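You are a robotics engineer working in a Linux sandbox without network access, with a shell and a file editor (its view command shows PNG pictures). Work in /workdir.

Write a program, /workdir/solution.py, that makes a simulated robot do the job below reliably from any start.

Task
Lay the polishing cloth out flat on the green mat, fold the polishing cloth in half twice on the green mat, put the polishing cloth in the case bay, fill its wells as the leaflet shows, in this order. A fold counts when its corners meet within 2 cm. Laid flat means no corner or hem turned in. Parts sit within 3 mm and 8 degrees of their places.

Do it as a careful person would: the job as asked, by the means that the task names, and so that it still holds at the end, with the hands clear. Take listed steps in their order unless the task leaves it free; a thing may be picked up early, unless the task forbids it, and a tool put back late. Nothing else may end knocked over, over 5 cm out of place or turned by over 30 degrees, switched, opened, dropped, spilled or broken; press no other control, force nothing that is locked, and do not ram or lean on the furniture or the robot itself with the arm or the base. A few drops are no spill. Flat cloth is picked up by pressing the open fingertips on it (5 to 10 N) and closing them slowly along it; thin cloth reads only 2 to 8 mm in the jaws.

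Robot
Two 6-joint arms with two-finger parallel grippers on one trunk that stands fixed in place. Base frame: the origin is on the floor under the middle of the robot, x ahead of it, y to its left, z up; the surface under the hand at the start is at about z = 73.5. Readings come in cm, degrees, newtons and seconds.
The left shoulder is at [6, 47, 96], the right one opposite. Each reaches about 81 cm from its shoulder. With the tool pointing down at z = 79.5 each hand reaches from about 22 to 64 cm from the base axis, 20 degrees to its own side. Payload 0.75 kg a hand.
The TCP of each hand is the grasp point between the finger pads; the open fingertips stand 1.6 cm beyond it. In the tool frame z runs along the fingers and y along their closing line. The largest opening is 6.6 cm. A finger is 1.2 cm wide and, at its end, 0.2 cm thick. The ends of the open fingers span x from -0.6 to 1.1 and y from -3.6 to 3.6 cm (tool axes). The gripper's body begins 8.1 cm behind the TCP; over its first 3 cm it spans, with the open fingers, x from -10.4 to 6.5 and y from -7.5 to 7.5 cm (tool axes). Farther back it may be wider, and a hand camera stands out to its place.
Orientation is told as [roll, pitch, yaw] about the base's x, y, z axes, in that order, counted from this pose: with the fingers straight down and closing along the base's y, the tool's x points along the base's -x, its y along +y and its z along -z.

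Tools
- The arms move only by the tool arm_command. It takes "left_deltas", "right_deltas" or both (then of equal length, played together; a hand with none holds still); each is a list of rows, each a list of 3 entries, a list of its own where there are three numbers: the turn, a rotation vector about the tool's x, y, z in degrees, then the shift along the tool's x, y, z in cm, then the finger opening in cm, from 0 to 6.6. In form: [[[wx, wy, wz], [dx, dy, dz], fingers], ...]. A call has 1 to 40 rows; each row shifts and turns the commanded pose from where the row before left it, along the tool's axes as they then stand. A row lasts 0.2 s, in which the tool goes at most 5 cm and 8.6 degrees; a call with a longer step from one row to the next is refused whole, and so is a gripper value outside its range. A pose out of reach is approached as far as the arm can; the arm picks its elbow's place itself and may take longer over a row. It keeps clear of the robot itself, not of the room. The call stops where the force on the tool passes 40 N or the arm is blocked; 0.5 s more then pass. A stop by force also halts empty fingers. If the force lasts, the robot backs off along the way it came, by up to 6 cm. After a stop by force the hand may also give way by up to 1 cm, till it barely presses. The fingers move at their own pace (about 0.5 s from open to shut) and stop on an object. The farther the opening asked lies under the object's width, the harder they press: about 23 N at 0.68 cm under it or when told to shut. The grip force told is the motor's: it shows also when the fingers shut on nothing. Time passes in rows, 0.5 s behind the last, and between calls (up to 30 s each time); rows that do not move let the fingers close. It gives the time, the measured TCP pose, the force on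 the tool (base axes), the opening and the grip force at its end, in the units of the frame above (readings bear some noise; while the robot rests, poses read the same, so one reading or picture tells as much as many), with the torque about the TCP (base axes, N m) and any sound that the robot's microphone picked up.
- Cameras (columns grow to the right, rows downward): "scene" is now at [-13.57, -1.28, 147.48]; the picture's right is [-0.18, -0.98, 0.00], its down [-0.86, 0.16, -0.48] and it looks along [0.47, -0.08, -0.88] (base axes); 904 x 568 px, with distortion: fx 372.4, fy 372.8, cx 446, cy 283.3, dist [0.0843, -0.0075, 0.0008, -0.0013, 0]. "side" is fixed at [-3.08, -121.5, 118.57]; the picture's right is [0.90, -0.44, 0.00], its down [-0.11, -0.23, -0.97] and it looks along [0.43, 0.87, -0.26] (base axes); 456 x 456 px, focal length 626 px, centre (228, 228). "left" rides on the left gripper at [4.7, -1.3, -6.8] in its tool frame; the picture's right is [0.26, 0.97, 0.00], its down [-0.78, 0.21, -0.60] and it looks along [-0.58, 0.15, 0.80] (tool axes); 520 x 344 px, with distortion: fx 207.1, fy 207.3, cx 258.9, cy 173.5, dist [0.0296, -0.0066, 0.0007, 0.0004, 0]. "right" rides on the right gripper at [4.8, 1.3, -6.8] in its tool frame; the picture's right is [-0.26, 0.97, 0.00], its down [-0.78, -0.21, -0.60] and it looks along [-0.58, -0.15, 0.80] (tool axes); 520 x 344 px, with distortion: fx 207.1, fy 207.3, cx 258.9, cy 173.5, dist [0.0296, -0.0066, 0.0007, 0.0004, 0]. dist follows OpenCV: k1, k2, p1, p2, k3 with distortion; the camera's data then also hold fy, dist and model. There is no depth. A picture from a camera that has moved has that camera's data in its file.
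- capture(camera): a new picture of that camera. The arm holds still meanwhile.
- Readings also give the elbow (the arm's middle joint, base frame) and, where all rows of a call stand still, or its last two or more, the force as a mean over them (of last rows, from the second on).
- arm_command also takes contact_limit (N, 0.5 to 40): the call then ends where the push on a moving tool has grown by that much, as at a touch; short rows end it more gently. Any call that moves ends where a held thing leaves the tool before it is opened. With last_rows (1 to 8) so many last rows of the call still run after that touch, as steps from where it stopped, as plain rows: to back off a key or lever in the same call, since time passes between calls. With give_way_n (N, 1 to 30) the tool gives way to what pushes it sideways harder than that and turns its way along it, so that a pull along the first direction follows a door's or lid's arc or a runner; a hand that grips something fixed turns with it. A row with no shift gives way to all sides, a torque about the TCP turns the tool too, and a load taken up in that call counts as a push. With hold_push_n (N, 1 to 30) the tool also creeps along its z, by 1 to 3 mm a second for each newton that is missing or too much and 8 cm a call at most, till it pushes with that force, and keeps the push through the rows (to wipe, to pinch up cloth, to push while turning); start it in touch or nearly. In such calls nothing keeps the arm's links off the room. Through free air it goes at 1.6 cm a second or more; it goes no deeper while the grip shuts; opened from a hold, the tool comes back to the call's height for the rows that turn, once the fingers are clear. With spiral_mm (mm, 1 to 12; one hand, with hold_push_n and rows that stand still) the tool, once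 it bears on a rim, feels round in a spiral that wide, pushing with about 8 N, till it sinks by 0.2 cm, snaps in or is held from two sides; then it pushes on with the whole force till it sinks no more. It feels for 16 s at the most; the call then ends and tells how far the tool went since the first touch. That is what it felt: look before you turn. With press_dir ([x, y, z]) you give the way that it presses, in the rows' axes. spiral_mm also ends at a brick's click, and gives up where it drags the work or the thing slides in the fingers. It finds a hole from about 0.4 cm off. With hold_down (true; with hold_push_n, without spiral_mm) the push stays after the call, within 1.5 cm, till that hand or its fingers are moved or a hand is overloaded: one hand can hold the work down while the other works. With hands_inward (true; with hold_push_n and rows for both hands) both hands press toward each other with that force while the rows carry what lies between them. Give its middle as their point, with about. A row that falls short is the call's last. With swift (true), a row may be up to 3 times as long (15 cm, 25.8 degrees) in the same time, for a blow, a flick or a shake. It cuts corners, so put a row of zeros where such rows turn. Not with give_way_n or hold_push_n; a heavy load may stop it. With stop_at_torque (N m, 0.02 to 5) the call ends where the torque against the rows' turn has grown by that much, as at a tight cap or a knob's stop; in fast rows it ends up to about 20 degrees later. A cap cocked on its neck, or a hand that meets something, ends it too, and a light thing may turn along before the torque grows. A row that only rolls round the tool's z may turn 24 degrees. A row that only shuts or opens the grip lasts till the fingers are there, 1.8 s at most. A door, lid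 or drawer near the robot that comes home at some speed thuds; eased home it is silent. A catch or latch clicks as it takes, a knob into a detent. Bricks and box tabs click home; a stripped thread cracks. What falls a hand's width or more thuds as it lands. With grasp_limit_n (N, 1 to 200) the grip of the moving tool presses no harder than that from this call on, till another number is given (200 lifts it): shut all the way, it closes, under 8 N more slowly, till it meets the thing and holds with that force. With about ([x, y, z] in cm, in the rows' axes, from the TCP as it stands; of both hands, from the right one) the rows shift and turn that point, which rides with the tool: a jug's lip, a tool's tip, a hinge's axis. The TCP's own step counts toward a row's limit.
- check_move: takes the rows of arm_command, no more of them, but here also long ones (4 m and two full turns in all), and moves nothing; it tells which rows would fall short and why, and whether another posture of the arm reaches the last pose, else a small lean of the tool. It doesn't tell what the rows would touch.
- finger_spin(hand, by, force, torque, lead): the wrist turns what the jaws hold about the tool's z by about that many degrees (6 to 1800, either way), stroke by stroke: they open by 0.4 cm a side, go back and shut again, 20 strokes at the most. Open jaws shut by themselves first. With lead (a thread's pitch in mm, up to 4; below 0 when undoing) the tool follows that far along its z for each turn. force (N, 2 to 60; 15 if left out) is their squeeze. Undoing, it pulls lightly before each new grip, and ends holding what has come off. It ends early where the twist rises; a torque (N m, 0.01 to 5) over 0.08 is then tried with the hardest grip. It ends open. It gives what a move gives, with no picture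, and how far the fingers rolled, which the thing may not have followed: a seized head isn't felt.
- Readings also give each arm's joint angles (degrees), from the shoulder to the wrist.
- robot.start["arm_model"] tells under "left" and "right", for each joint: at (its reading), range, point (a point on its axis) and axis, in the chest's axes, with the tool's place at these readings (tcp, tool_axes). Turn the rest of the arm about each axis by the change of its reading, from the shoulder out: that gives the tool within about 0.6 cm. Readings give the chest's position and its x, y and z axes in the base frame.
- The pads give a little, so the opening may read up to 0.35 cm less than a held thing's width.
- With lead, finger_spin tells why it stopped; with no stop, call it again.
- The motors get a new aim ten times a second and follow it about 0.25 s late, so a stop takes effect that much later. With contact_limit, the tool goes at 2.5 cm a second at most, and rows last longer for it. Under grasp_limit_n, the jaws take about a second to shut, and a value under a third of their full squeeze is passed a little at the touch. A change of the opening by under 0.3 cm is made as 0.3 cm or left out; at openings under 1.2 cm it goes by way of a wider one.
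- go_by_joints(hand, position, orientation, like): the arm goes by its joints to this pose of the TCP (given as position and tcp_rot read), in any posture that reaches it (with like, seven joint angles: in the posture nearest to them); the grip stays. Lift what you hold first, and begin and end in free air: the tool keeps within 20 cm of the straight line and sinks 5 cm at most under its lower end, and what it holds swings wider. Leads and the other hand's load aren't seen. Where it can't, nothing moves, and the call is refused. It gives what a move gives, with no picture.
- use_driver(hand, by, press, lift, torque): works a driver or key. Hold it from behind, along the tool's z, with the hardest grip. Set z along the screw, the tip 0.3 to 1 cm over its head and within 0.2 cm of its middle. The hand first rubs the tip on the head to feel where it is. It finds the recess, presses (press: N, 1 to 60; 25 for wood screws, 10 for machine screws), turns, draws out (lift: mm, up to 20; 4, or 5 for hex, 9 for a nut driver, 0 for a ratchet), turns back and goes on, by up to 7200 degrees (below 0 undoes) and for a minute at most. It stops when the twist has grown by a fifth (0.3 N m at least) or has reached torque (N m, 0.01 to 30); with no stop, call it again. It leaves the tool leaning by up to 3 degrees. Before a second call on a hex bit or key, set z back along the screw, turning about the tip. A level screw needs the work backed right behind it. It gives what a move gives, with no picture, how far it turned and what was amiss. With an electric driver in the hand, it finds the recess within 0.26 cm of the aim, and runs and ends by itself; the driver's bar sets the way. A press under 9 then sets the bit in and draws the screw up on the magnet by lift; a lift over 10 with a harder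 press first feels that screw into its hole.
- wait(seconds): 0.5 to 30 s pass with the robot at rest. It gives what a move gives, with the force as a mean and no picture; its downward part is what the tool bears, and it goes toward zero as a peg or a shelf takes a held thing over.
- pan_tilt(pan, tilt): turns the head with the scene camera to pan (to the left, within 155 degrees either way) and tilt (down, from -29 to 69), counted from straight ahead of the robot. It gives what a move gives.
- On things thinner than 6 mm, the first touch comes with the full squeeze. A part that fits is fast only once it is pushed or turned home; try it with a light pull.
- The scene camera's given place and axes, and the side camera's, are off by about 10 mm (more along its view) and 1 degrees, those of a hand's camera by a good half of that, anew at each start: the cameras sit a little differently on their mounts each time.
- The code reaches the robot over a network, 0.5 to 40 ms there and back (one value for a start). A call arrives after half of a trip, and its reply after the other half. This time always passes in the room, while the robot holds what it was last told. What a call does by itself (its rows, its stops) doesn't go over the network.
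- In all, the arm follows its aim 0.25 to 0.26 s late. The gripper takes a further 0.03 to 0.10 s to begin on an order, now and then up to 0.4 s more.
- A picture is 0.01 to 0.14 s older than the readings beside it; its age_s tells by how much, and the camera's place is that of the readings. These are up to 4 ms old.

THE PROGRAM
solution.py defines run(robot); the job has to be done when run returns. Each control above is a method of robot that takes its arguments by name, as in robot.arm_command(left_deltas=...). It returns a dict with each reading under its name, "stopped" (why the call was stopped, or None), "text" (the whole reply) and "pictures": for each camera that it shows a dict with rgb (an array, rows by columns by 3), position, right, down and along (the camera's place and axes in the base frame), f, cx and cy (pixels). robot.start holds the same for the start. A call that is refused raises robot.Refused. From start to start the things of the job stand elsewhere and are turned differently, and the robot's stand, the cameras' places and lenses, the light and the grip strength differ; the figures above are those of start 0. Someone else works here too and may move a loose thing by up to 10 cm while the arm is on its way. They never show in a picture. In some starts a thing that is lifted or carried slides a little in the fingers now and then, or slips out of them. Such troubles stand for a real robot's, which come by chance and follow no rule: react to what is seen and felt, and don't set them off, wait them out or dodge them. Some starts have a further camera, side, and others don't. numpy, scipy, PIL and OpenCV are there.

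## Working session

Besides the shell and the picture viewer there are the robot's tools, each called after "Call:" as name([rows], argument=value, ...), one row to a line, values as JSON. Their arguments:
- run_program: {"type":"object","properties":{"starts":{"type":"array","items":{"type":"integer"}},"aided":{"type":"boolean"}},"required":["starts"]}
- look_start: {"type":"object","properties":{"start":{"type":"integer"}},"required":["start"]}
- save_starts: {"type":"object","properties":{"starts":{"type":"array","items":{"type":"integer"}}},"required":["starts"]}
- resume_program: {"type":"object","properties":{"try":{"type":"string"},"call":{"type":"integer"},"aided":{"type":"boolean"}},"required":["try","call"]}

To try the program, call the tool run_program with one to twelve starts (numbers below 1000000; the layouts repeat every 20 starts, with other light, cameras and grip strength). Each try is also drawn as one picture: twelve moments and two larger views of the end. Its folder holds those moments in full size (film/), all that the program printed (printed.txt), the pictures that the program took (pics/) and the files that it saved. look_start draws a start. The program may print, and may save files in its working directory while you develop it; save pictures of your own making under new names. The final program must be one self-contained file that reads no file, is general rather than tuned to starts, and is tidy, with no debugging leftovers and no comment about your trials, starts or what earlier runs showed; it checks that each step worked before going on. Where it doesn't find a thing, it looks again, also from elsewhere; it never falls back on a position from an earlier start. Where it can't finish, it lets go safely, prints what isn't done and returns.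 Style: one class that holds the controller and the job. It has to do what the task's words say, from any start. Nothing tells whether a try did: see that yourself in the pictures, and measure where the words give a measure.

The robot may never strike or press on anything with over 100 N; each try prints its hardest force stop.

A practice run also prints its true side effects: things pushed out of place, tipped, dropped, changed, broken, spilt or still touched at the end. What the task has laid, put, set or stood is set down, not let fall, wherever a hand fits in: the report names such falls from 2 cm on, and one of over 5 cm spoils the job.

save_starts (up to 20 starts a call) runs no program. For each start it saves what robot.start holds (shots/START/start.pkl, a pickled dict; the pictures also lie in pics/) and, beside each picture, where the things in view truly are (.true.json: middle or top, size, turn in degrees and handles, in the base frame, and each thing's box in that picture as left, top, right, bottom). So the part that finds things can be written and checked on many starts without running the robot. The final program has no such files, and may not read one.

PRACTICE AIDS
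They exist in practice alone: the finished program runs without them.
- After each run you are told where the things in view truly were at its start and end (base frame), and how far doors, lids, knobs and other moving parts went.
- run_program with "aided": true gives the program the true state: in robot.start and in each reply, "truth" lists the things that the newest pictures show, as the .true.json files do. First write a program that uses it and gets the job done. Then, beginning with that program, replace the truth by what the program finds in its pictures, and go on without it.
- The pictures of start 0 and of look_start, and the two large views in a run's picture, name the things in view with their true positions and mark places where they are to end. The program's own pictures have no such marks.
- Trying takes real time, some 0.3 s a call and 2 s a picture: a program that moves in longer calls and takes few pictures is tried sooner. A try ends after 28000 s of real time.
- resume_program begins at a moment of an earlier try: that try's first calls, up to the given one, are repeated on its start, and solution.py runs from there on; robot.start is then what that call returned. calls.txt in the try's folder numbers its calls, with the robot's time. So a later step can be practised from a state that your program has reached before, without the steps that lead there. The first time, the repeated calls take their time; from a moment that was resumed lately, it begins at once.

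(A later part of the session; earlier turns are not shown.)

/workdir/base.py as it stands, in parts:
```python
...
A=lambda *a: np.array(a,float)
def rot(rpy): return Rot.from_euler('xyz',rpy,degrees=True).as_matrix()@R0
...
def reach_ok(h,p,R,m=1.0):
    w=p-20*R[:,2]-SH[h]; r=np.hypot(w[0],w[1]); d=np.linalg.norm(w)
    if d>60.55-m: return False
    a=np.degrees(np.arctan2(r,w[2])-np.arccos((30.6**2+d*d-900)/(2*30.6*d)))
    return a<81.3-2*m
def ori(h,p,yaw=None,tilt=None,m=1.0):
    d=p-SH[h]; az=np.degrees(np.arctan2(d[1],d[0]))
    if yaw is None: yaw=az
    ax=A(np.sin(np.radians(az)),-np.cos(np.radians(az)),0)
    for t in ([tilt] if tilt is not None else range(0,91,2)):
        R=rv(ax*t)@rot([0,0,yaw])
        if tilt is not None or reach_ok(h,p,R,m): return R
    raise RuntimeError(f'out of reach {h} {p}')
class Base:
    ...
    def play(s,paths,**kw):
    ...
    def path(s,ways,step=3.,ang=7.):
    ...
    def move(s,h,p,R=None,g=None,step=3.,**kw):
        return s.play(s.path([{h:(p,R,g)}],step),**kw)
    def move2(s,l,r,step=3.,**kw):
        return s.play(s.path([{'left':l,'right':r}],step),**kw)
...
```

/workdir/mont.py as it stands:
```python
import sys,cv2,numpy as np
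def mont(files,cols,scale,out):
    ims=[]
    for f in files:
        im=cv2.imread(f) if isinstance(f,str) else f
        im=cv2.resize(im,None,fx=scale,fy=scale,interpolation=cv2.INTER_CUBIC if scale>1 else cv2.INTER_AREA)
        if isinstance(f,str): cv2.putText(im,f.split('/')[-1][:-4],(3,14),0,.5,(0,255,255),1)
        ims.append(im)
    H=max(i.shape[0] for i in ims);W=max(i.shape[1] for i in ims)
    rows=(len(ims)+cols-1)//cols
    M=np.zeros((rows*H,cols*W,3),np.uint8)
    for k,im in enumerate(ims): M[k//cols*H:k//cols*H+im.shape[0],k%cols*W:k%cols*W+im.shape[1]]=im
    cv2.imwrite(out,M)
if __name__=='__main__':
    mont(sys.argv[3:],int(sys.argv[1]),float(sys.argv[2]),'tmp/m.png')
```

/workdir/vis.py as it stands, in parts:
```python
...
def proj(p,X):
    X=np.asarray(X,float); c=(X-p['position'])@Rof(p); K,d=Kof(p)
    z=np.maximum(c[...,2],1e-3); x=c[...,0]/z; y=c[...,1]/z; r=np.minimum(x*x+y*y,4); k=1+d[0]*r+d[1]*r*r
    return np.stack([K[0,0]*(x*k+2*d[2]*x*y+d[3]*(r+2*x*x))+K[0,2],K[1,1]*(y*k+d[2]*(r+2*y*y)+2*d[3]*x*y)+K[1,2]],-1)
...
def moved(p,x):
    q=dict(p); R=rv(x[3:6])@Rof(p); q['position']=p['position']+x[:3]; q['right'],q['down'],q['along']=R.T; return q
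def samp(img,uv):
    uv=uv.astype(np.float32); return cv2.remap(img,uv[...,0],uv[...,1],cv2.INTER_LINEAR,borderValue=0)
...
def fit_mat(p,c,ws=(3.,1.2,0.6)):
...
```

View /workdir/tmp/m.png

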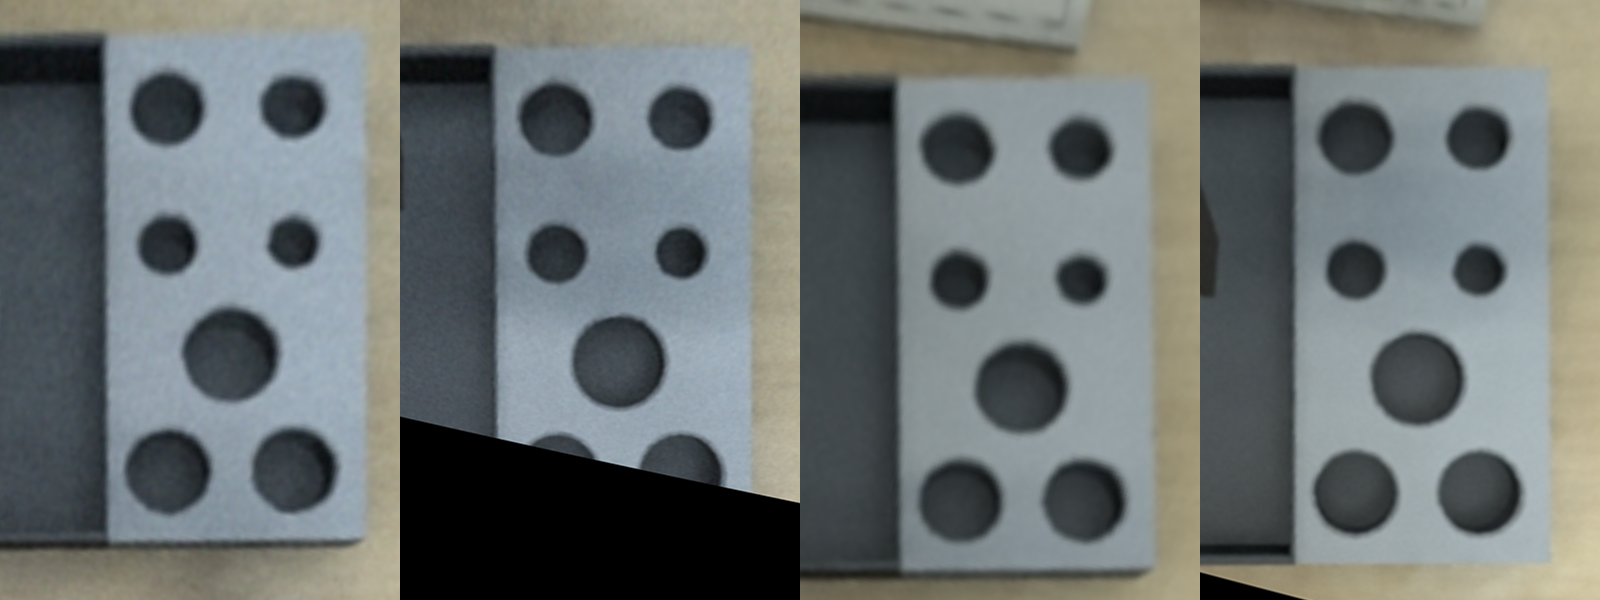

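View /workdir/tmp/m2.png

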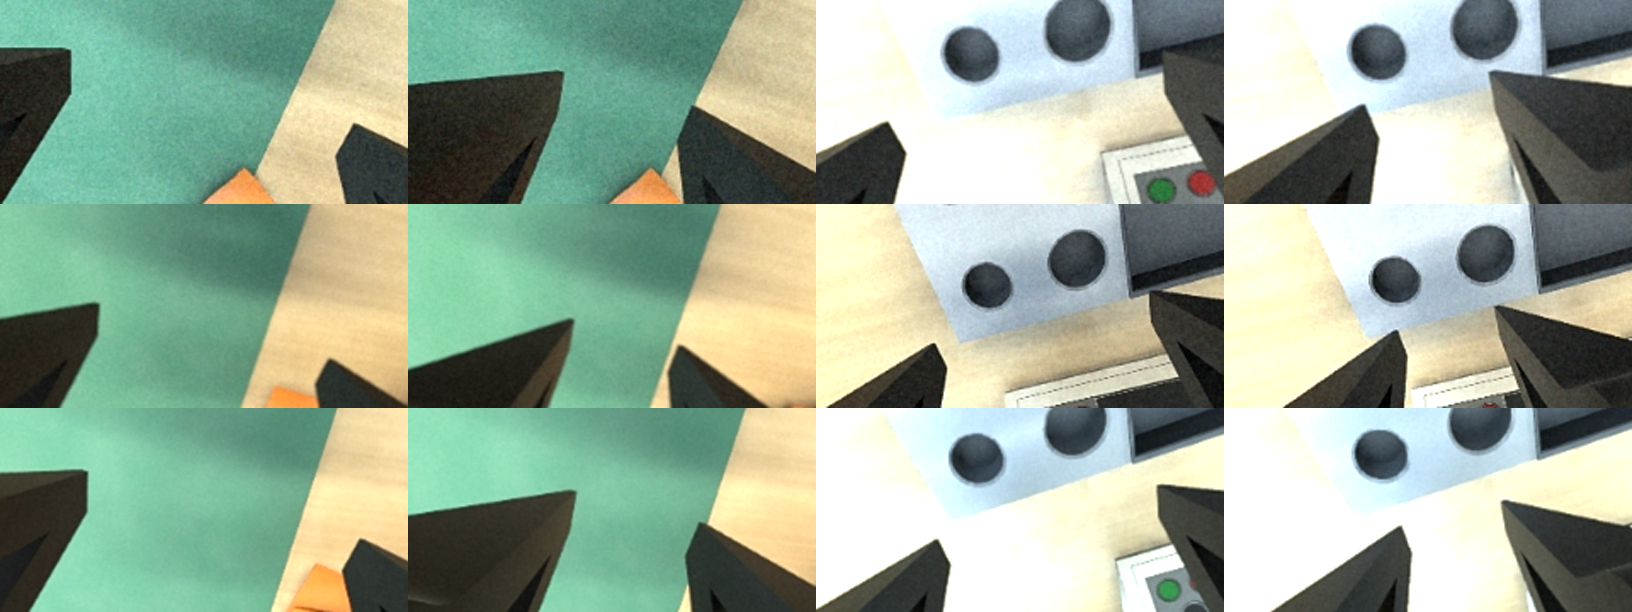

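```bash
cd /workdir; cat > fing.py <<'EOF'
from vis import *
from mont import mont
np.set_printoptions(precision=3,suppress=True,linewidth=150)
def toolcam(p,r,h):
    P=np.array(r[h+'_position']); R=rot(r[h+'_tcp_rot']); q=dict(p)
    q['position']=R.T@(p['position']-P)
    for k in('right','down','along'): q[k]=R.T@np.array(p[k])
    return q
def model(m,op):
    P=[];T=[]
    for sg in(1,-1):
        S=A(1,sg,1); t1=A(m[0],op/2+m[1],1.6)*S; t2=A(-m[0],op/2+m[2],1.6+m[7])*S; t0=A(m[0],op/2+m[8],1.6)*S
        for a,b in((t1,t2),(t0+3*A(m[3],m[4],-1)*S,t0),(t2,t2+3*A(m[5],m[6],-1)*S)):
            for f in np.linspace(.15,.85,8): P.append(a+(b-a)*f); T.append((b-a)*sg)
    return np.array(P),np.array(T)
def hits(img,q,P,T,w):
    u=proj(q,P); t=proj(q,P+T*1e-3)-u; t/=np.linalg.norm(t,axis=1)[:,None]; n=np.c_[t[:,1],-t[:,0]]*-1
    s=np.arange(-w-1,w+1.01,.25); v=samp(img,u[:,None]+n[:,None]*s[None,:,None]); g=np.gradient(v,axis=1)
    g=cv2.GaussianBlur(g,(0,1),3); j=g[:,4:-4].argmax(1)+4
    return u+n*s[j][:,None],n
def apex(p):
    g=cv2.GaussianBlur(p['rgb'][...,1].astype(np.float32),(0,0),1); m=(g<48).astype(np.uint8); m[:70]=0; m[200:]=0
    n,l,st,_=cv2.connectedComponentsWithStats(m); out=[]
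    for col,d in((20,(1,-1)),(430,(-1,-1))):
        k=np.bincount(l[150:200,col-20:col+20].ravel(),minlength=n)[1:].argmax()+1; v,u=np.nonzero(l==k); i=(u*d[0]+v*d[1]).argmax(); out.append((u[i],v[i]))
    return np.array(out,float)
if __name__=='__main__':
    sets=[]
    for s in (1,2,5,7,19,16):
        mat,data=pickle.load(open(f'runs/005_start{s}/data.pkl','rb'))
        for h,ks in(('left',(4,5)),('right',(10,11))):
            qs=[toolcam(data[k][2],data[k][3],h) for k in ks]; ops=[data[k][3][h+'_opening'] for k in ks]
            a=apex(qs[1]); 
            x=least_squares(lambda x:(proj(moved(qs[1],np.r_[x,0,0,0]),[[.6,-ops[1]/2,1.6],[.6,ops[1]/2,1.6]])-a).ravel(),np.zeros(3)).x
            sets.append([qs,ops,np.r_[x,0,0,0]]); print(s,h,qs[0]['position'],ops,x)
    m=A(.6,0,0,.15,.45,-.15,0,0,0)
    for w in(9,6,4,3,2,2):
        Hs=[[hits(cv2.GaussianBlur(q['rgb'][...,1].astype(np.float32),(0,0),.7),moved(q,x),*model(m,op),w) for q,op in zip(qs,ops)] for qs,ops,x in sets]
        def res(v):
            o=[(v[:9]-A(.6,0,0,.15,.45,-.15,0,0,0))/A(.3,.1,.1,1,1,1,1,.1,.1)]
            for i,(qs,ops,_) in enumerate(sets):
                x=v[9+6*i:15+6*i]; o.append(x/.5)
                for q,op,(u,n) in zip(qs,ops,Hs[i]): o.append(((proj(moved(q,x),model(v[:9],op)[0])-u)*n).sum(1)/.5)
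            return np.concatenate(o)
        r=least_squares(res,np.r_[m,np.concatenate([s[2] for s in sets])],loss='soft_l1',max_nfev=8)
        m=r.x[:9]
        for i,s in enumerate(sets): s[2]=r.x[9+6*i:15+6*i]
        print(w,m,np.median(abs(r.fun))*.5)
    ims=[]
    for qs,ops,x in sets:
        print(x)
        for q,op in zip(qs,ops):
            im=cv2.resize(cv2.convertScaleAbs(q['rgb'][70:220,100:400,::-1],alpha=1.5),None,fx=2,fy=2)
            for u in proj(moved(q,x),model(m,op)[0]): cv2.circle(im,(int((u[0]-100)*2+1),int((u[1]-70)*2+1)),1,(0,0,255),-1)
            ims.append(im)
    mont(ims[:8],2,1,'tmp/m.png')
EOF
time python3 fing.py
```

```text
1 left [ 4.822 -1.288 -6.811] [6.6, 3.0] [-1.186  0.47   0.99 ]
1 right [ 4.899  1.351 -6.768] [6.6, 3.0] [  308247.34    -82246.253 -1007450.6  ]
2 left [ 4.712 -1.237 -6.774] [6.6, 3.01] [-2.752 -0.136  5.841]
2 right [ 4.478  1.226 -6.544] [6.6, 3.01] [-3.165  0.219  5.03 ]
5 left [ 4.765 -1.222 -6.752] [6.6, 3.0] [-0.948  0.117  1.035]
5 right [ 4.655  1.339 -6.762] [6.6, 3.0] [ 251258.108  -67682.996 -750799.582]
7 left [ 4.783 -1.188 -6.775] [6.6, 3.0] [ 1719197.86   1493767.382 -2263928.748]
7 right [ 4.674  1.425 -6.785] [6.6, 3.0] [ 1381496.55  -1654216.483 -2971150.632]
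19 left [ 4.959 -1.326 -6.64 ] [6.61, 3.01] [-0.784  0.029 -0.588]
19 right [ 4.891  1.284 -6.751] [6.61, 3.01] [-3.84   0.261  6.105]
16 left [ 4.501 -1.174 -6.431] [6.59, 3.0] [-2.777  1.041  6.888]
16 right [ 4.586  1.221 -6.764] [6.59, 3.0] [-3.35   0.159  6.494]
9 [ 0.6   0.    0.    0.15  0.45 -0.15  0.    0.    0.  ] 5.499999999999978
6 [ 0.6   0.    0.    0.15  0.45 -0.15  0.    0.    0.  ] 4.250000000000004
4 [ 0.6   0.    0.    0.15  0.45 -0.15  0.    0.    0.  ] 3.249999999999992
3 [ 0.578  0.073  0.005  0.007  0.451 -0.16   0.035 -0.052  0.007] 13.854097048985297
2 [ 0.527  0.036  0.027 -0.084  0.455 -0.249  0.042  0.061  0.082] 5.066749146122019
2 [ 0.527  0.036  0.027 -0.084  0.455 -0.249  0.042  0.061  0.082] 1.9999999999999925
[-2.106  1.332 -0.421  5.923  5.327  2.316]
[-223056.711  445629.011 -466426.025   -5313.616    8960.166   -5477.397]
[-3.171 -0.315  5.711 -0.54   5.144 -3.004]
[-3.479  0.462  4.847  0.305  2.799  3.109]
[-1.495 -0.152 -1.48   4.829 -1.663 -6.222]
[-270653.287  446751.239 -209557.666  -10790.392   20569.909  -15023.178]
[-667130.572 -892643.664  122222.493     -80.369      35.426      25.882]
[ 844431.918  732301.013 -584359.837      35.705     -24.178       7.37 ]
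[-2.287 -0.494 -3.328 -1.627  5.774 -1.1  ]
[-4.28   0.316  5.994  0.201 12.059  0.069]
[-2.954  0.987  6.558 -0.48  12.652 -0.212]
[-3.63   0.184  6.313  0.219 12.08   0.129]
real	0m6.710s
user	0m6.880s
sys	0m0.147s
```

View /workdir/tmp/m.png

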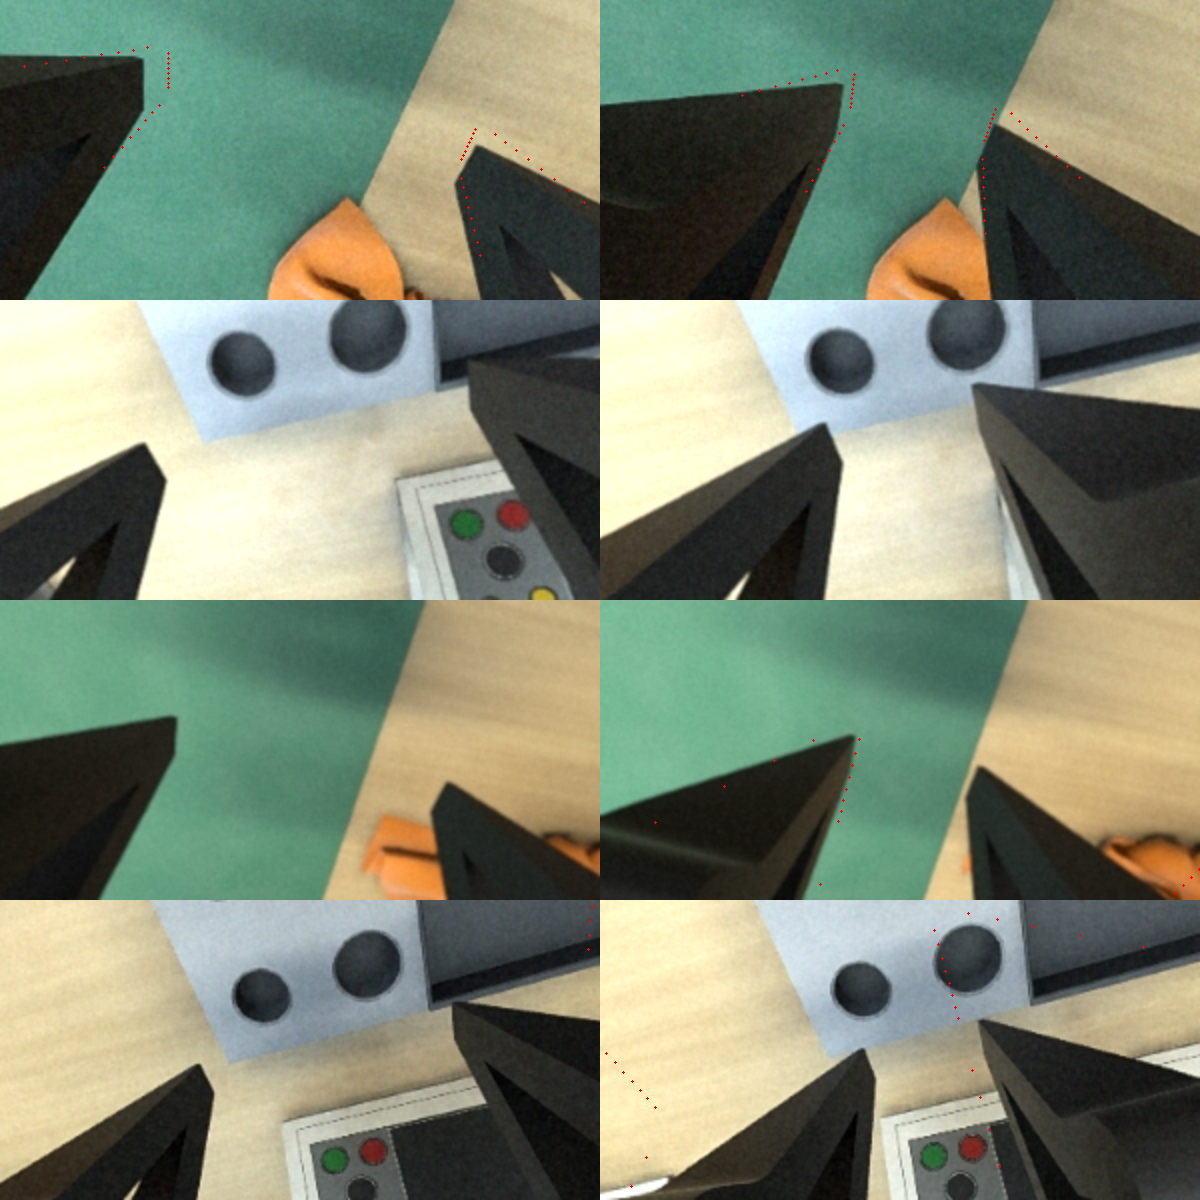

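```bash
cd /workdir; python3 - <<'EOF'
s=open('fing.py').read()
a=s.index("def apex"); b=s.index("if __name__")
s=s[:a]+'''def coarse(qs,ops,m):
    g=np.arange(-1.6,1.61,.16); X=np.stack(np.meshgrid(g,g,g),-1).reshape(-1,3); sc=0
    for q,op in zip(qs,ops):
        img=cv2.GaussianBlur(np.log(q['rgb'][...,1].astype(np.float32)+25),(0,0),2)
        P,T=model(m,op); u=proj(q,P); t=proj(q,P+T*1e-3)-u; t/=np.linalg.norm(t,axis=1)[:,None]; n=np.c_[-t[:,1],t[:,0]]
        U=proj(q,P[None]-X[:,None]); sc=sc+np.clip(samp(img,U+3*n)-samp(img,U-3*n),0,.6).mean(1)
    return X[sc.argmax()],sc.max()
'''+s[b:]
a=s.index("            qs=["); b=s.index("    m=A(.6")
s=s[:a]+'''            st=pickle.load(open(f'shots/{s}/start.pkl','rb')); q0=toolcam(st['pictures'][h],st,h)
            qs=[dict(q0,rgb=data[k][2]['rgb']) for k in ks]; ops=[data[k][3][h+'_opening'] for k in ks]
            x,sc=coarse(qs,ops,A(.6,0.1,0.1,.15,.45,-.15,0,0,0.2))
            sets.append([qs,ops,np.r_[x,0,0,0]]); print(s,h,qs[0]['position'],ops,x,sc)
'''+s[b:]
s=s.replace("    m=A(.6,0,0,.15,.45,-.15,0,0,0)","    m=A(.6,0.1,0.1,.15,.45,-.15,0,0,0.2)").replace("(v[:9]-A(.6,0,0,.15,.45,-.15,0,0,0))/A(.3,.1,.1,1,1,1,1,.1,.1)","(v[:9]-A(.6,0.1,0.1,.15,.45,-.15,0,0,0.2))/A(.3,.2,.2,1,1,1,1,.1,.2)")
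open('fing.py','w').write(s)
EOF
time python3 fing.py
```

```text
1 left [ 4.808 -1.26  -6.772] [6.6, 3.0] [-1.12  0.48  0.48] 1.1005082
1 right [ 4.899  1.312 -6.811] [6.6, 3.0] [-1.28 -0.    0.48] 1.0168911
2 left [ 4.712 -1.24  -6.778] [6.6, 3.01] [ 0.64 -0.   -0.64] 1.165431
2 right [ 4.478  1.214 -6.538] [6.6, 3.01] [ 0.8 -0.  -1.6] 1.1227692
5 left [ 4.77  -1.198 -6.786] [6.6, 3.0] [-0.8  -0.    0.32] 1.1604414
5 right [ 4.693  1.356 -6.776] [6.6, 3.0] [ 0.32 -0.32 -1.28] 1.1786878
7 left [ 4.778 -1.185 -6.768] [6.6, 3.0] [ 0.32  0.64 -0.64] 1.1884909
7 right [ 4.686  1.428 -6.801] [6.6, 3.0] [-0.32  0.32 -0.48] 1.0760896
19 left [ 4.925 -1.358 -6.659] [6.61, 3.01] [-0.64 -0.   -1.28] 1.1876907
19 right [ 4.894  1.274 -6.772] [6.61, 3.01] [-0.16  0.16 -0.48] 0.99033093
16 left [ 4.466 -1.191 -6.482] [6.59, 3.0] [ 1.28 -0.16 -1.44] 1.1384944
16 right [ 4.609  1.24  -6.802] [6.59, 3.0] [-0.64 -0.16 -0.32] 1.118362
9 [ 0.517  0.041  0.04   0.211  0.42  -0.269  0.068 -0.104  0.19 ] 0.27017334023921313
6 [ 0.49  -0.002 -0.007  0.206  0.423 -0.348  0.098  0.002  0.191] 0.10309640289651499
4 [ 0.485  0.001 -0.009  0.206  0.422 -0.361  0.103 -0.018  0.197] 0.06150557452444318
3 [ 0.484  0.001 -0.01   0.206  0.422 -0.363  0.104 -0.022  0.2  ] 0.025619520901163907
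2 [ 0.487  0.001 -0.009  0.205  0.423 -0.361  0.102 -0.024  0.184] 0.03108773972354214
2 [ 0.486  0.001 -0.009  0.206  0.422 -0.362  0.103 -0.023  0.193] 0.02469008442424319
[-1.238  0.336  0.75  -0.304 -0.13  -0.407]
[-1.337 -0.004  0.639  0.33  -0.416 -0.051]
[ 0.389  0.011 -0.362  0.059  0.358 -0.145]
[ 0.697 -0.113 -1.469 -0.522  0.045 -0.253]
[-0.954  0.084  0.617  0.246  0.016  0.326]
[ 0.262 -0.378 -1.191 -0.014 -0.182 -0.12 ]
[ 0.2    0.598 -0.365 -0.277 -0.094 -0.161]
[-0.333  0.277 -0.378  0.015 -0.209 -0.088]
[-0.773 -0.092 -1.027 -0.508 -0.089 -0.278]
[-0.369  0.043 -0.304 -0.518  0.479 -0.434]
[ 1.14  -0.184 -1.176 -0.214 -0.051 -0.444]
[-0.782 -0.149  0.029 -0.026  0.04   0.362]
real	0m22.870s
user	0m23.143s
sys	0m0.361s
```

View /workdir/tmp/m.png

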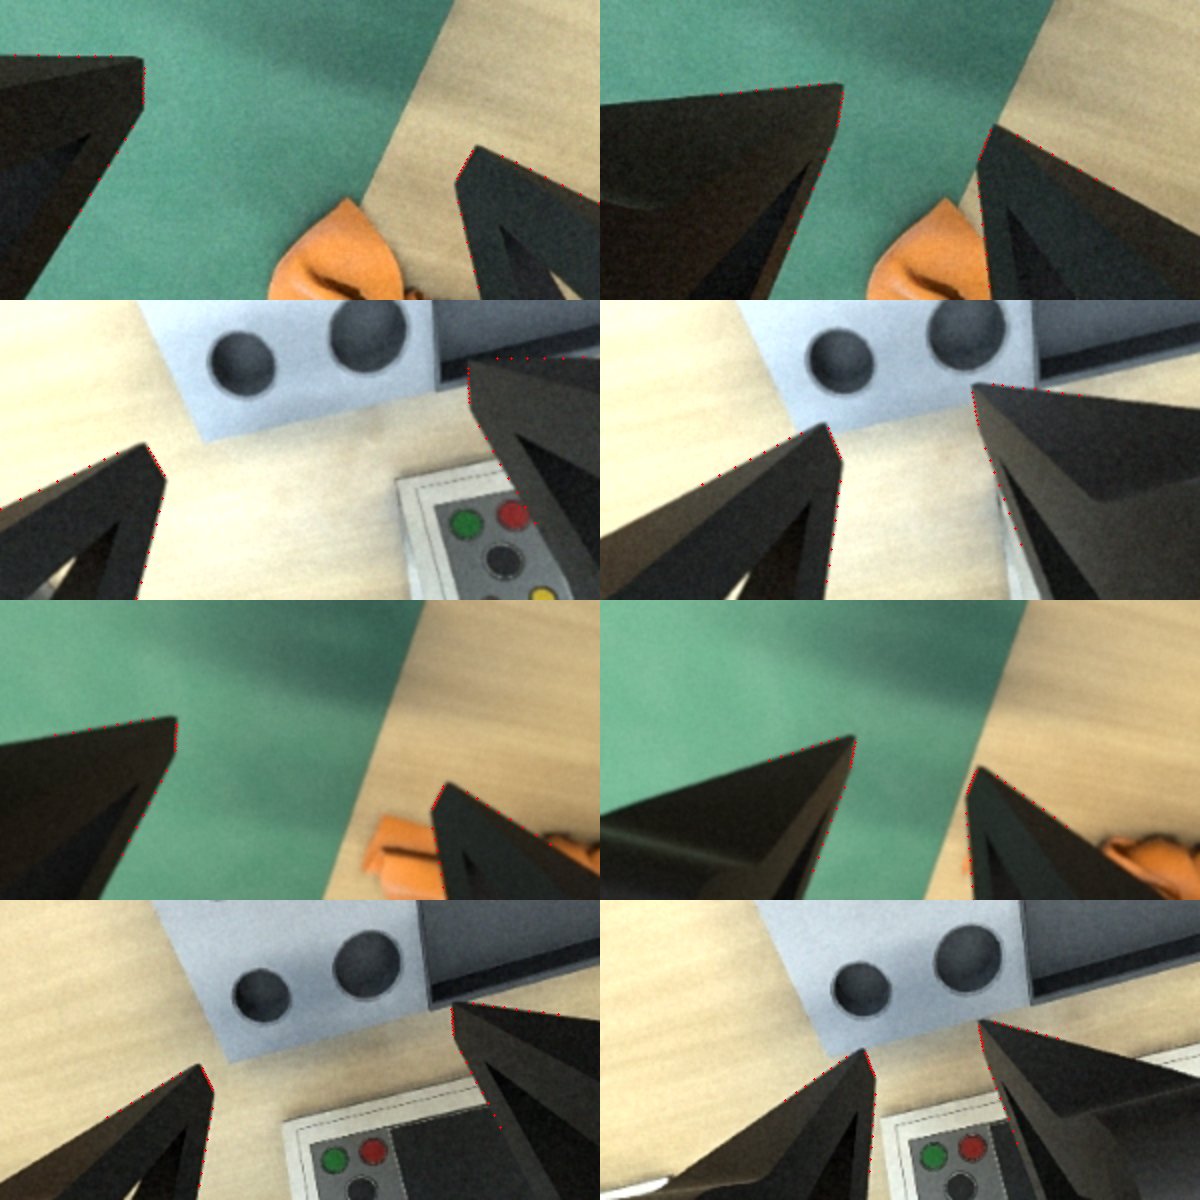

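```bash
cd /workdir; cat > solution.py <<'EOF'
import sys; sys.path.insert(0,'/workdir')
from base import *
def run(robot):
    b=Base(robot); data=[]
    mat=np.array([t for t in b.truth if t['name']=='green mat'][0]['top'])
    def cap(c,tag):
        p=b.cap(c); data.append((tag,c,p,{k:v for k,v in b.r.items() if k not in('text','truth','pictures')},b.truth))
    b.move2((A(22,47,106),rot([0,0,0])),(A(22,-47,106),rot([0,0,0])),4.5)
    for h,sg in(('left',1),('right',-1)):
        for dx,dy,z,tilt,yaw in((-12,10,100,0,-20),(-12,10,100,0,-70),(-12,14,100,0,25),(5,16,100,0,-90),(8,14,100,0,-140),(-15,0,100,25,-30),(-15,0,92,30,-50),(-14,13,88,0,-120),(-10,18,88,0,-10),(-12,10,100,0,-20)):
            p=mat+A(dx,sg*dy,0); p[2]=z
            R=ori(h,p,yaw*sg,tilt)
            if not reach_ok(h,p,R): R=ori(h,p,yaw*sg)
            b.play(b.path([{h:(p,R)},{h:(p,R)},{h:(p,R)}],4.5)); cap(h,'mat')
        b.move(h,A(22,47*sg,106),rot([0,0,0]),6.6,4.5)
    pickle.dump((mat,data,{k:v for k,v in robot.start.items()}),open('data.pkl','wb'))
EOF
```

```text
(no output)
```

Call:
run_program(starts=[16,29], aided=true)

```text
start 16: the program ran to its end; ended at 69 s after 43 calls; force stops 0; side effects: none; picture: runs/006_start16/film.png
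truly, at the start (base frame, cm): polishing cloth middle [53.9, 31.5, 75.1], its own corners [[58.1, 37.3, 74.4], [50.8, 34.1, 73.6], [44.6, 22.0, 73.8], [65.3, 31.5, 73.6]], 29% lying open; green mat top [51.0, 6.0, 73.7], turned -90.0 degrees; case bay top [56.5, -25.0, 73.9], turned -90.0 degrees; lens spray middle [40.6, -23.8, 77.9], turned 167.0 degrees; dust blower middle [41.1, -33.0, 77.9], turned -13.0 degrees; swab tube middle [41.8, -40.3, 77.3], turned -88.0 degrees; dusting brush middle [33.5, -27.0, 77.1], turned 90.0 degrees; grease pot middle [31.8, -33.6, 75.3], turned 25.0 degrees; colour filter middle [59.1, -48.8, 75.1], turned -75.0 degrees; colour filter middle [41.3, -15.7, 75.1], turned 53.0 degrees; optics care case middle [56.5, -30.0, 74.7], turned -90.0 degrees; narrow copper plate middle [37.0, -49.5, 74.9], turned -90.0 degrees; wide copper plate middle [37.0, -54.5, 74.9], turned -90.0 degrees; plate rest middle [37.0, -58.5, 74.1], turned 0.0 degrees; lower cell frame middle [47.0, -60.0, 74.1], turned -90.0 degrees; wide copper plate middle [37.0, -61.3, 74.9], turned -90.0 degrees
truly, at the end (base frame, cm): polishing cloth middle [53.9, 31.5, 75.1], its own corners [[58.1, 37.3, 74.4], [50.8, 34.1, 73.6], [44.6, 22.0, 73.8], [65.3, 31.5, 73.6]], 29% lying open; green mat top [51.0, 6.0, 73.7], turned -90.0 degrees; case bay top [56.5, -25.0, 73.9], turned -90.0 degrees; lens spray middle [40.6, -23.8, 77.9], turned 167.0 degrees; dust blower middle [41.1, -33.0, 77.9], turned -13.0 degrees; swab tube middle [41.8, -40.3, 77.3], turned -88.0 degrees; dusting brush middle [33.5, -27.0, 77.1], turned 90.0 degrees; grease pot middle [31.8, -33.6, 75.3], turned 25.0 degrees; colour filter middle [59.1, -48.8, 75.1], turned -75.0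 degrees; colour filter middle [41.3, -15.7, 75.1], turned 53.0 degrees; narrow copper plate middle [37.0, -49.5, 74.9], turned -90.0 degrees; wide copper plate middle [37.0, -54.5, 74.9], turned -90.0 degrees; plate rest middle [37.0, -58.5, 74.1], turned 0.0 degrees; wide copper plate middle [37.0, -61.3, 74.9], turned -90.0 degrees; narrow copper plate middle [37.0, -66.7, 74.9], turned -90.0 degrees; lower cell frame middle [47.0, -60.0, 74.1], turned -90.0 degrees

start 29: the program ran to its end; ended at 69 s after 43 calls; force stops 0; side effects: none; picture: runs/006_start29/film.png
truly, at the start (base frame, cm): polishing cloth middle [46.9, 38.5, 74.6], its own corners [[44.4, 47.0, 64.6], [43.6, 41.1, 73.6], [36.6, 28.2, 73.6], [57.8, 37.0, 73.6]], 31% lying open; green mat top [46.0, 6.0, 73.7], turned -90.0 degrees; case bay top [51.5, -25.0, 73.9], turned -90.0 degrees; lens spray middle [29.2, -36.9, 77.9], turned -79.0 degrees; dust blower middle [36.1, -15.1, 77.9], turned 148.0 degrees; swab tube middle [37.0, -43.7, 77.3], turned -107.0 degrees; dusting brush middle [29.4, -15.5, 77.1], turned -39.0 degrees; grease pot middle [34.1, -27.8, 75.3], turned -68.0 degrees; colour filter middle [29.7, -42.1, 75.1], turned 100.0 degrees; colour filter middle [31.7, -21.4, 75.1], turned 43.0 degrees; optics care case middle [51.5, -30.0, 74.7], turned -90.0 degrees; narrow copper plate middle [32.0, -49.5, 74.9], turned -90.0 degrees; wide copper plate middle [32.0, -54.5, 74.9], turned -90.0 degrees; plate rest middle [32.0, -58.5, 74.1], turned 0.0 degrees
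truly, at the end (base frame, cm): polishing cloth middle [46.9, 38.5, 74.6], its own corners [[44.4, 47.0, 64.6], [43.6, 41.1, 73.6], [36.6, 28.2, 73.6], [57.8, 37.0, 73.6]], 31% lying open; green mat top [46.0, 6.0, 73.7], turned -90.0 degrees; case bay top [51.5, -25.0, 73.9], turned -90.0 degrees; lens spray middle [29.2, -36.9, 77.9], turned -79.0 degrees; dust blower middle [36.1, -15.1, 77.9], turned 148.0 degrees; swab tube middle [37.0, -43.7, 77.3], turned -107.0 degrees; dusting brush middle [29.4, -15.5, 77.1], turned -39.0 degrees; grease pot middle [34.1, -27.8, 75.3], turned -68.0 degrees; colour filter middle [29.7, -42.1, 75.1], turned 100.0 degrees; colour filter middle [31.7, -21.4, 75.1], turned 43.0 degrees; narrow copper plate middle [32.0, -49.5, 74.9], turned -90.0 degrees; wide copper plate middle [32.0, -54.5, 74.9], turned -90.0 degrees; plate rest middle [32.0, -58.5, 74.1], turned 0.0 degrees; wide copper plate middle [32.0, -61.3, 74.9], turned -90.0 degrees; narrow copper plate middle [32.0, -66.7, 74.9], turned -90.0 degrees; lower cell frame middle [42.0, -60.0, 74.1], turned -90.0 degrees
```

```bash
cd /workdir; cat > kin.py <<'EOF'
from fing import *
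import sys
M=A(0.486,0.001,-0.009,0.206,0.422,-0.362,0.103,-0.023,0.193)
def mount(q):
    x=np.r_[coarse([q],[6.6],M)[0],0,0,0]; img=cv2.GaussianBlur(q['rgb'][...,1].astype(np.float32),(0,0),.7)
    for w in(5,3,2):
        u,n=hits(img,moved(q,x),*model(M,6.6),w)
        x=least_squares(lambda x:np.r_[((proj(moved(q,x),model(M,6.6)[0])-u)*n).sum(1)/.5,x[:3]/.7,x[3:]/.3],x,loss='soft_l1').x
    return x
np.set_printoptions(precision=2,suppress=True,linewidth=150)
for d in sys.argv[1:]:
    mat,data,st=pickle.load(open(d+'/data.pkl','rb'))
    for h in H:
        q0=toolcam(st['pictures'][h],st,h); D=[k for k in data if k[1]==h]
        xs=np.array([mount(dict(q0,rgb=k[2]['rgb'])) for k in D[:4]]); x=np.median(xs,0); print(d,h,'mount',x,xs.std(0))
        q1=moved(q0,x)
        for tag,c,p,r,_ in D:
            Rr=Rof(p)@Rof(q0).T; Pr=p['position']-Rr@q0['position']
            q=dict(p,position=Pr+Rr@q1['position']); q['right'],q['down'],q['along']=(Rr@Rof(q1)).T
            e,n,res=fit_mat(q,mat,(4,2,.8,.5)); t=moved(q,e)
            Rt=Rof(t)@Rof(q1).T; Pt=t['position']-Rt@q1['position']
            print(' ',Pr.round(0),rpy(Rr).round(0),n,round(res,2),'dP',Pt-Pr,'world',e[3:],'tool',Rr.T@e[3:])
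EOF
python3 kin.py runs/006_start16 runs/006_start29
```

```text
runs/006_start16 left mount [ 1.15 -0.13 -1.2  -0.01 -0.04 -0.28] [0.   0.   0.   0.01 0.01 0.01]
  [ 39.  16. 100.] [ -0.   0. -20.] [28 17 22 15] 0.18 dP [-0.18 -0.25 -0.14] world [ 2.67 -3.61 -2.08] tool [-3.73 -2.5   2.09]
  [ 39.  16. 100.] [ -0.   0. -70.] [21 14 17 26] 0.16 dP [ 0.14 -0.03 -0.12] world [ 2.29 -3.56 -2.27] tool [-4.14  0.93  2.26]
  [ 39.  20. 100.] [ 0.  0. 25.] [15 18  4  0] 0.15 dP [ 0.44 -0.58  0.32] world [ 3.17 -2.17 -2.15] tool [-1.99 -3.3   2.13]
  [ 56.  22. 100.] [  3.  -2. -90.] [30 13 17 21] 0.17 dP [ 0.16 -0.06 -0.05] world [ 2.91 -2.68 -1.1 ] tool [-2.64  2.84  1.35]
  [ 59.  20. 100.] [  13.    5. -139.] [30 13 17 23] 0.12 dP [ 0.29 -0.2  -0.07] world [ 2.74 -2.57 -1.22] tool [0.28 3.36 2.06]
  [36.  6. 99.] [-10. -22. -28.] [30  8  0 30] 0.25 dP [-0.13 -0.29 -0.06] world [ 1.9  -3.79 -2.61] tool [-2.23 -1.76  4.09]
  [36.  6. 92.] [ -2. -31. -49.] [28  0  7 30] 0.19 dP [-0.53 -0.44 -0.19] world [ 1.61 -3.84 -3.4 ] tool [-1.66 -1.1   5.  ]
  [37. 19. 88.] [  -0.   -0. -120.] [ 2  8 30 16] 0.23 dP [ 0.26 -0.05 -0.14] world [ 1.73 -3.04 -3.66] tool [-1.76  3.02  3.66]
none 2 [ 33.95   0.84 -21.69   1.14   0.08  -0.85]
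  [41. 24. 88.] [ -0.  -0. -11.] 0 0 dP [ 33.94   0.91 -21.69] world [ 1.14  0.08 -0.85] tool [-1.11  0.29  0.85]
  [ 39.  16. 100.] [ -0.   0. -20.] [28 17 20 15] 0.18 dP [-0.09 -0.22 -0.08] world [ 2.65 -3.49 -2.24] tool [-3.67 -2.38  2.24]
runs/006_start16 right mount [-0.77 -0.14  0.02  0.06 -0.02  0.38] [0.   0.01 0.01 0.07 0.03 0.04]
  [ 39.  -5. 100.] [-0. -0. 19.] [29 10  0 28] 0.23 dP [ 0.52  0.55 -0.05] world [-2.05 -2.35 -2.81] tool [ 2.71 -1.51  2.82]
  [ 39.  -4. 100.] [-0.  0. 69.] [21 14 12 23] 0.12 dP [-0.12  0.16 -0.12] world [-1.69 -3.1  -2.51] tool [3.48 0.49 2.54]
  [39. -8. 99.] [ -1.  -0. -24.] [ 5  0  3 30] 0.13 dP [ 0.32 -0.27  0.47] world [ 0.06 -2.27 -2.41] tool [-0.99 -1.99  2.45]
  [ 56. -10. 100.] [-18. -12.  92.] [26 12  0  0] 0.21 dP [ 7.45  4.43 -0.53] world [-3.5  12.25 -2.6 ] tool [-11.52   4.52   3.99]
  [ 59.  -8. 100.] [-31.   7. 138.] [27 16 16 12] 0.18 dP [-0.04  0.38  0.02] world [-1.26 -1.74 -1.97] tool [-0.03  2.85  0.61]
  [36.  6. 98.] [ 12. -21.  28.] [18 16  0 19] 0.19 dP [-0.34  0.23 -0.15] world [-0.53 -2.31 -1.5 ] tool [ 1.99 -1.92  0.48]
none 0.8 [  1.15  23.19 -21.05  -0.06   0.01   0.02]
  [36.  6. 91.] [  5. -28.  49.] 0 0 dP [  1.15  23.19 -21.05] world [-0.06  0.01  0.02] tool [ 0.02  0.06 -0.03]
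  [37. -7. 88.] [ -0.   1. 120.] [ 4 10 30  4] 0.19 dP [ 0.13  0.24 -0.01] world [-1.99 -3.11 -0.82] tool [1.69 3.28 0.82]
  [ 41. -12.  87.] [-1.  0. 11.] [17  0  0 26] 0.21 dP [1.36 0.41 0.35] world [-2.47 -0.79 -0.88] tool [ 2.57 -0.31  0.9 ]
  [ 39.  -4. 100.] [-1. -0. 20.] [29  9  0 28] 0.27 dP [ 0.07  0.43 -0.16] world [-1.81 -2.86 -2.75] tool [ 2.67 -2.06  2.77]
runs/006_start29 left mount [-0.01 -0.53 -0.15 -0.06 -0.    0.05] [0.01 0.01 0.01 0.04 0.04 0.02]
  [ 34.  16. 100.] [ -0.   0. -20.] [28 30 30 12] 0.18 dP [-0.52  0.73  0.4 ] world [-0.87  3.96  0.74] tool [ 2.17  3.42 -0.74]
  [ 34.  16. 100.] [  0.  -0. -70.] [20 27 17 27] 0.13 dP [-0.38  0.93  0.33] world [-0.96  3.76  0.8 ] tool [ 3.85  0.41 -0.81]
  [ 34.  20. 100.] [-0. -0. 24.] [ 8 30  8  0] 0.12 dP [-0.89  0.66 -0.05] world [-1.37  3.23  0.71] tool [-0.08  3.51 -0.71]
  [ 51.  22. 100.] [ -1.  -0. -90.] [30 25 17 23] 0.17 dP [-0.18  0.82  0.38] world [-2.14  3.4  -0.09] tool [ 3.41 -2.12  0.09]
  [ 54.  20. 100.] [   2.    0. -139.] [26 25 20 22] 0.14 dP [0.18 0.89 0.25] world [-2.3   3.54 -0.52] tool [ 0.57 -4.2   0.39]
  [ 31.   6. 100.] [-12. -22. -27.] [19 22  3 30] 0.23 dP [-0.24  1.24 -0.08] world [-0.31  3.54  1.04] tool [ 1.39  2.57 -2.26]
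  [31.  6. 93.] [ -5. -30. -48.] [22  0  7 30] 0.27 dP [-0.27  0.58 -0.55] world [0.47 2.61 2.85] tool [-0.02  1.8  -3.45]
  [32. 19. 88.] [   1.   -1. -120.] [ 2  6 30 14] 0.26 dP [-0.01  0.98  0.25] world [-0.92  3.52  2.03] tool [ 2.57 -2.51 -2.1 ]
  [36. 24. 88.] [ -0.  -0. -10.] [16 29  0  0] 0.23 dP [ 0.11  0.52 -0.5 ] world [-1.24  2.86  2.06] tool [ 1.72  2.58 -2.08]
  [ 34.  16. 100.] [ -0.   0. -20.] [28 30 30 12] 0.16 dP [-0.52  0.75  0.41] world [-0.9   3.93  0.73] tool [ 2.18  3.39 -0.74]
runs/006_start29 right mount [ 0.01  0.19 -0.44 -0.1   0.09  0.24] [0.   0.01 0.01 0.02 0.02 0.04]
  [ 34.  -4. 100.] [-0. -0. 20.] [30 13 30 30] 0.2 dP [-0.8   0.4   0.35] world [2.35 1.02 1.67] tool [-2.55  0.16 -1.67]
  [ 34.  -4. 100.] [-0.  1. 69.] [19 29 15 24] 0.15 dP [-0.56 -0.05  0.29] world [2.69 1.12 1.82] tool [-1.98 -2.13 -1.83]
  [34. -8. 99.] [ -1.  -0. -24.] [10  0  8 30] 0.16 dP [-0.76  0.51  0.36] world [2.63 1.12 1.43] tool [-1.95  2.07 -1.46]
  [ 51. -10. 100.] [-9. -7. 90.] [30 19 15  6] 0.18 dP [-0.18 -0.22  0.23] world [ 2.68 -0.05  1.86] tool [-0.17 -2.93 -1.42]
  [ 54.  -8. 100.] [-19.   3. 139.] [26 30 14 18] 0.15 dP [ 0.04 -0.14  0.33] world [ 2.56 -0.27  1.78] tool [ 2.23 -1.92 -1.08]
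  [31.  6. 99.] [ 13. -20.  28.] [18 30  3 16] 0.17 dP [-0.63 -0.06  0.47] world [2.21 0.54 1.47] tool [-2.57 -0.4  -0.76]
  [31.  6. 92.] [  8. -29.  48.] [17 30  7  0] 0.16 dP [-0.59  0.18  0.19] world [ 1.94 -0.22  0.18] tool [-1.09 -1.62  0.16]
  [32. -7. 87.] [  0.   0. 120.] [ 0 14 30  3] 0.24 dP [-0.32  0.09  0.14] world [2.75 0.83 0.72] tool [ 0.66 -2.79 -0.74]
  [ 36. -12.  87.] [-1.  0. 11.] [17  5  0 29] 0.21 dP [-0.4   0.27  0.22] world [2.65 0.89 0.53] tool [-2.77  0.38 -0.56]
  [ 34.  -4. 100.] [-1.  0. 19.] [30 13 30 30] 0.19 dP [-0.78  0.32  0.3 ] world [2.5  1.04 1.64] tool [-2.71  0.13 -1.64]
```

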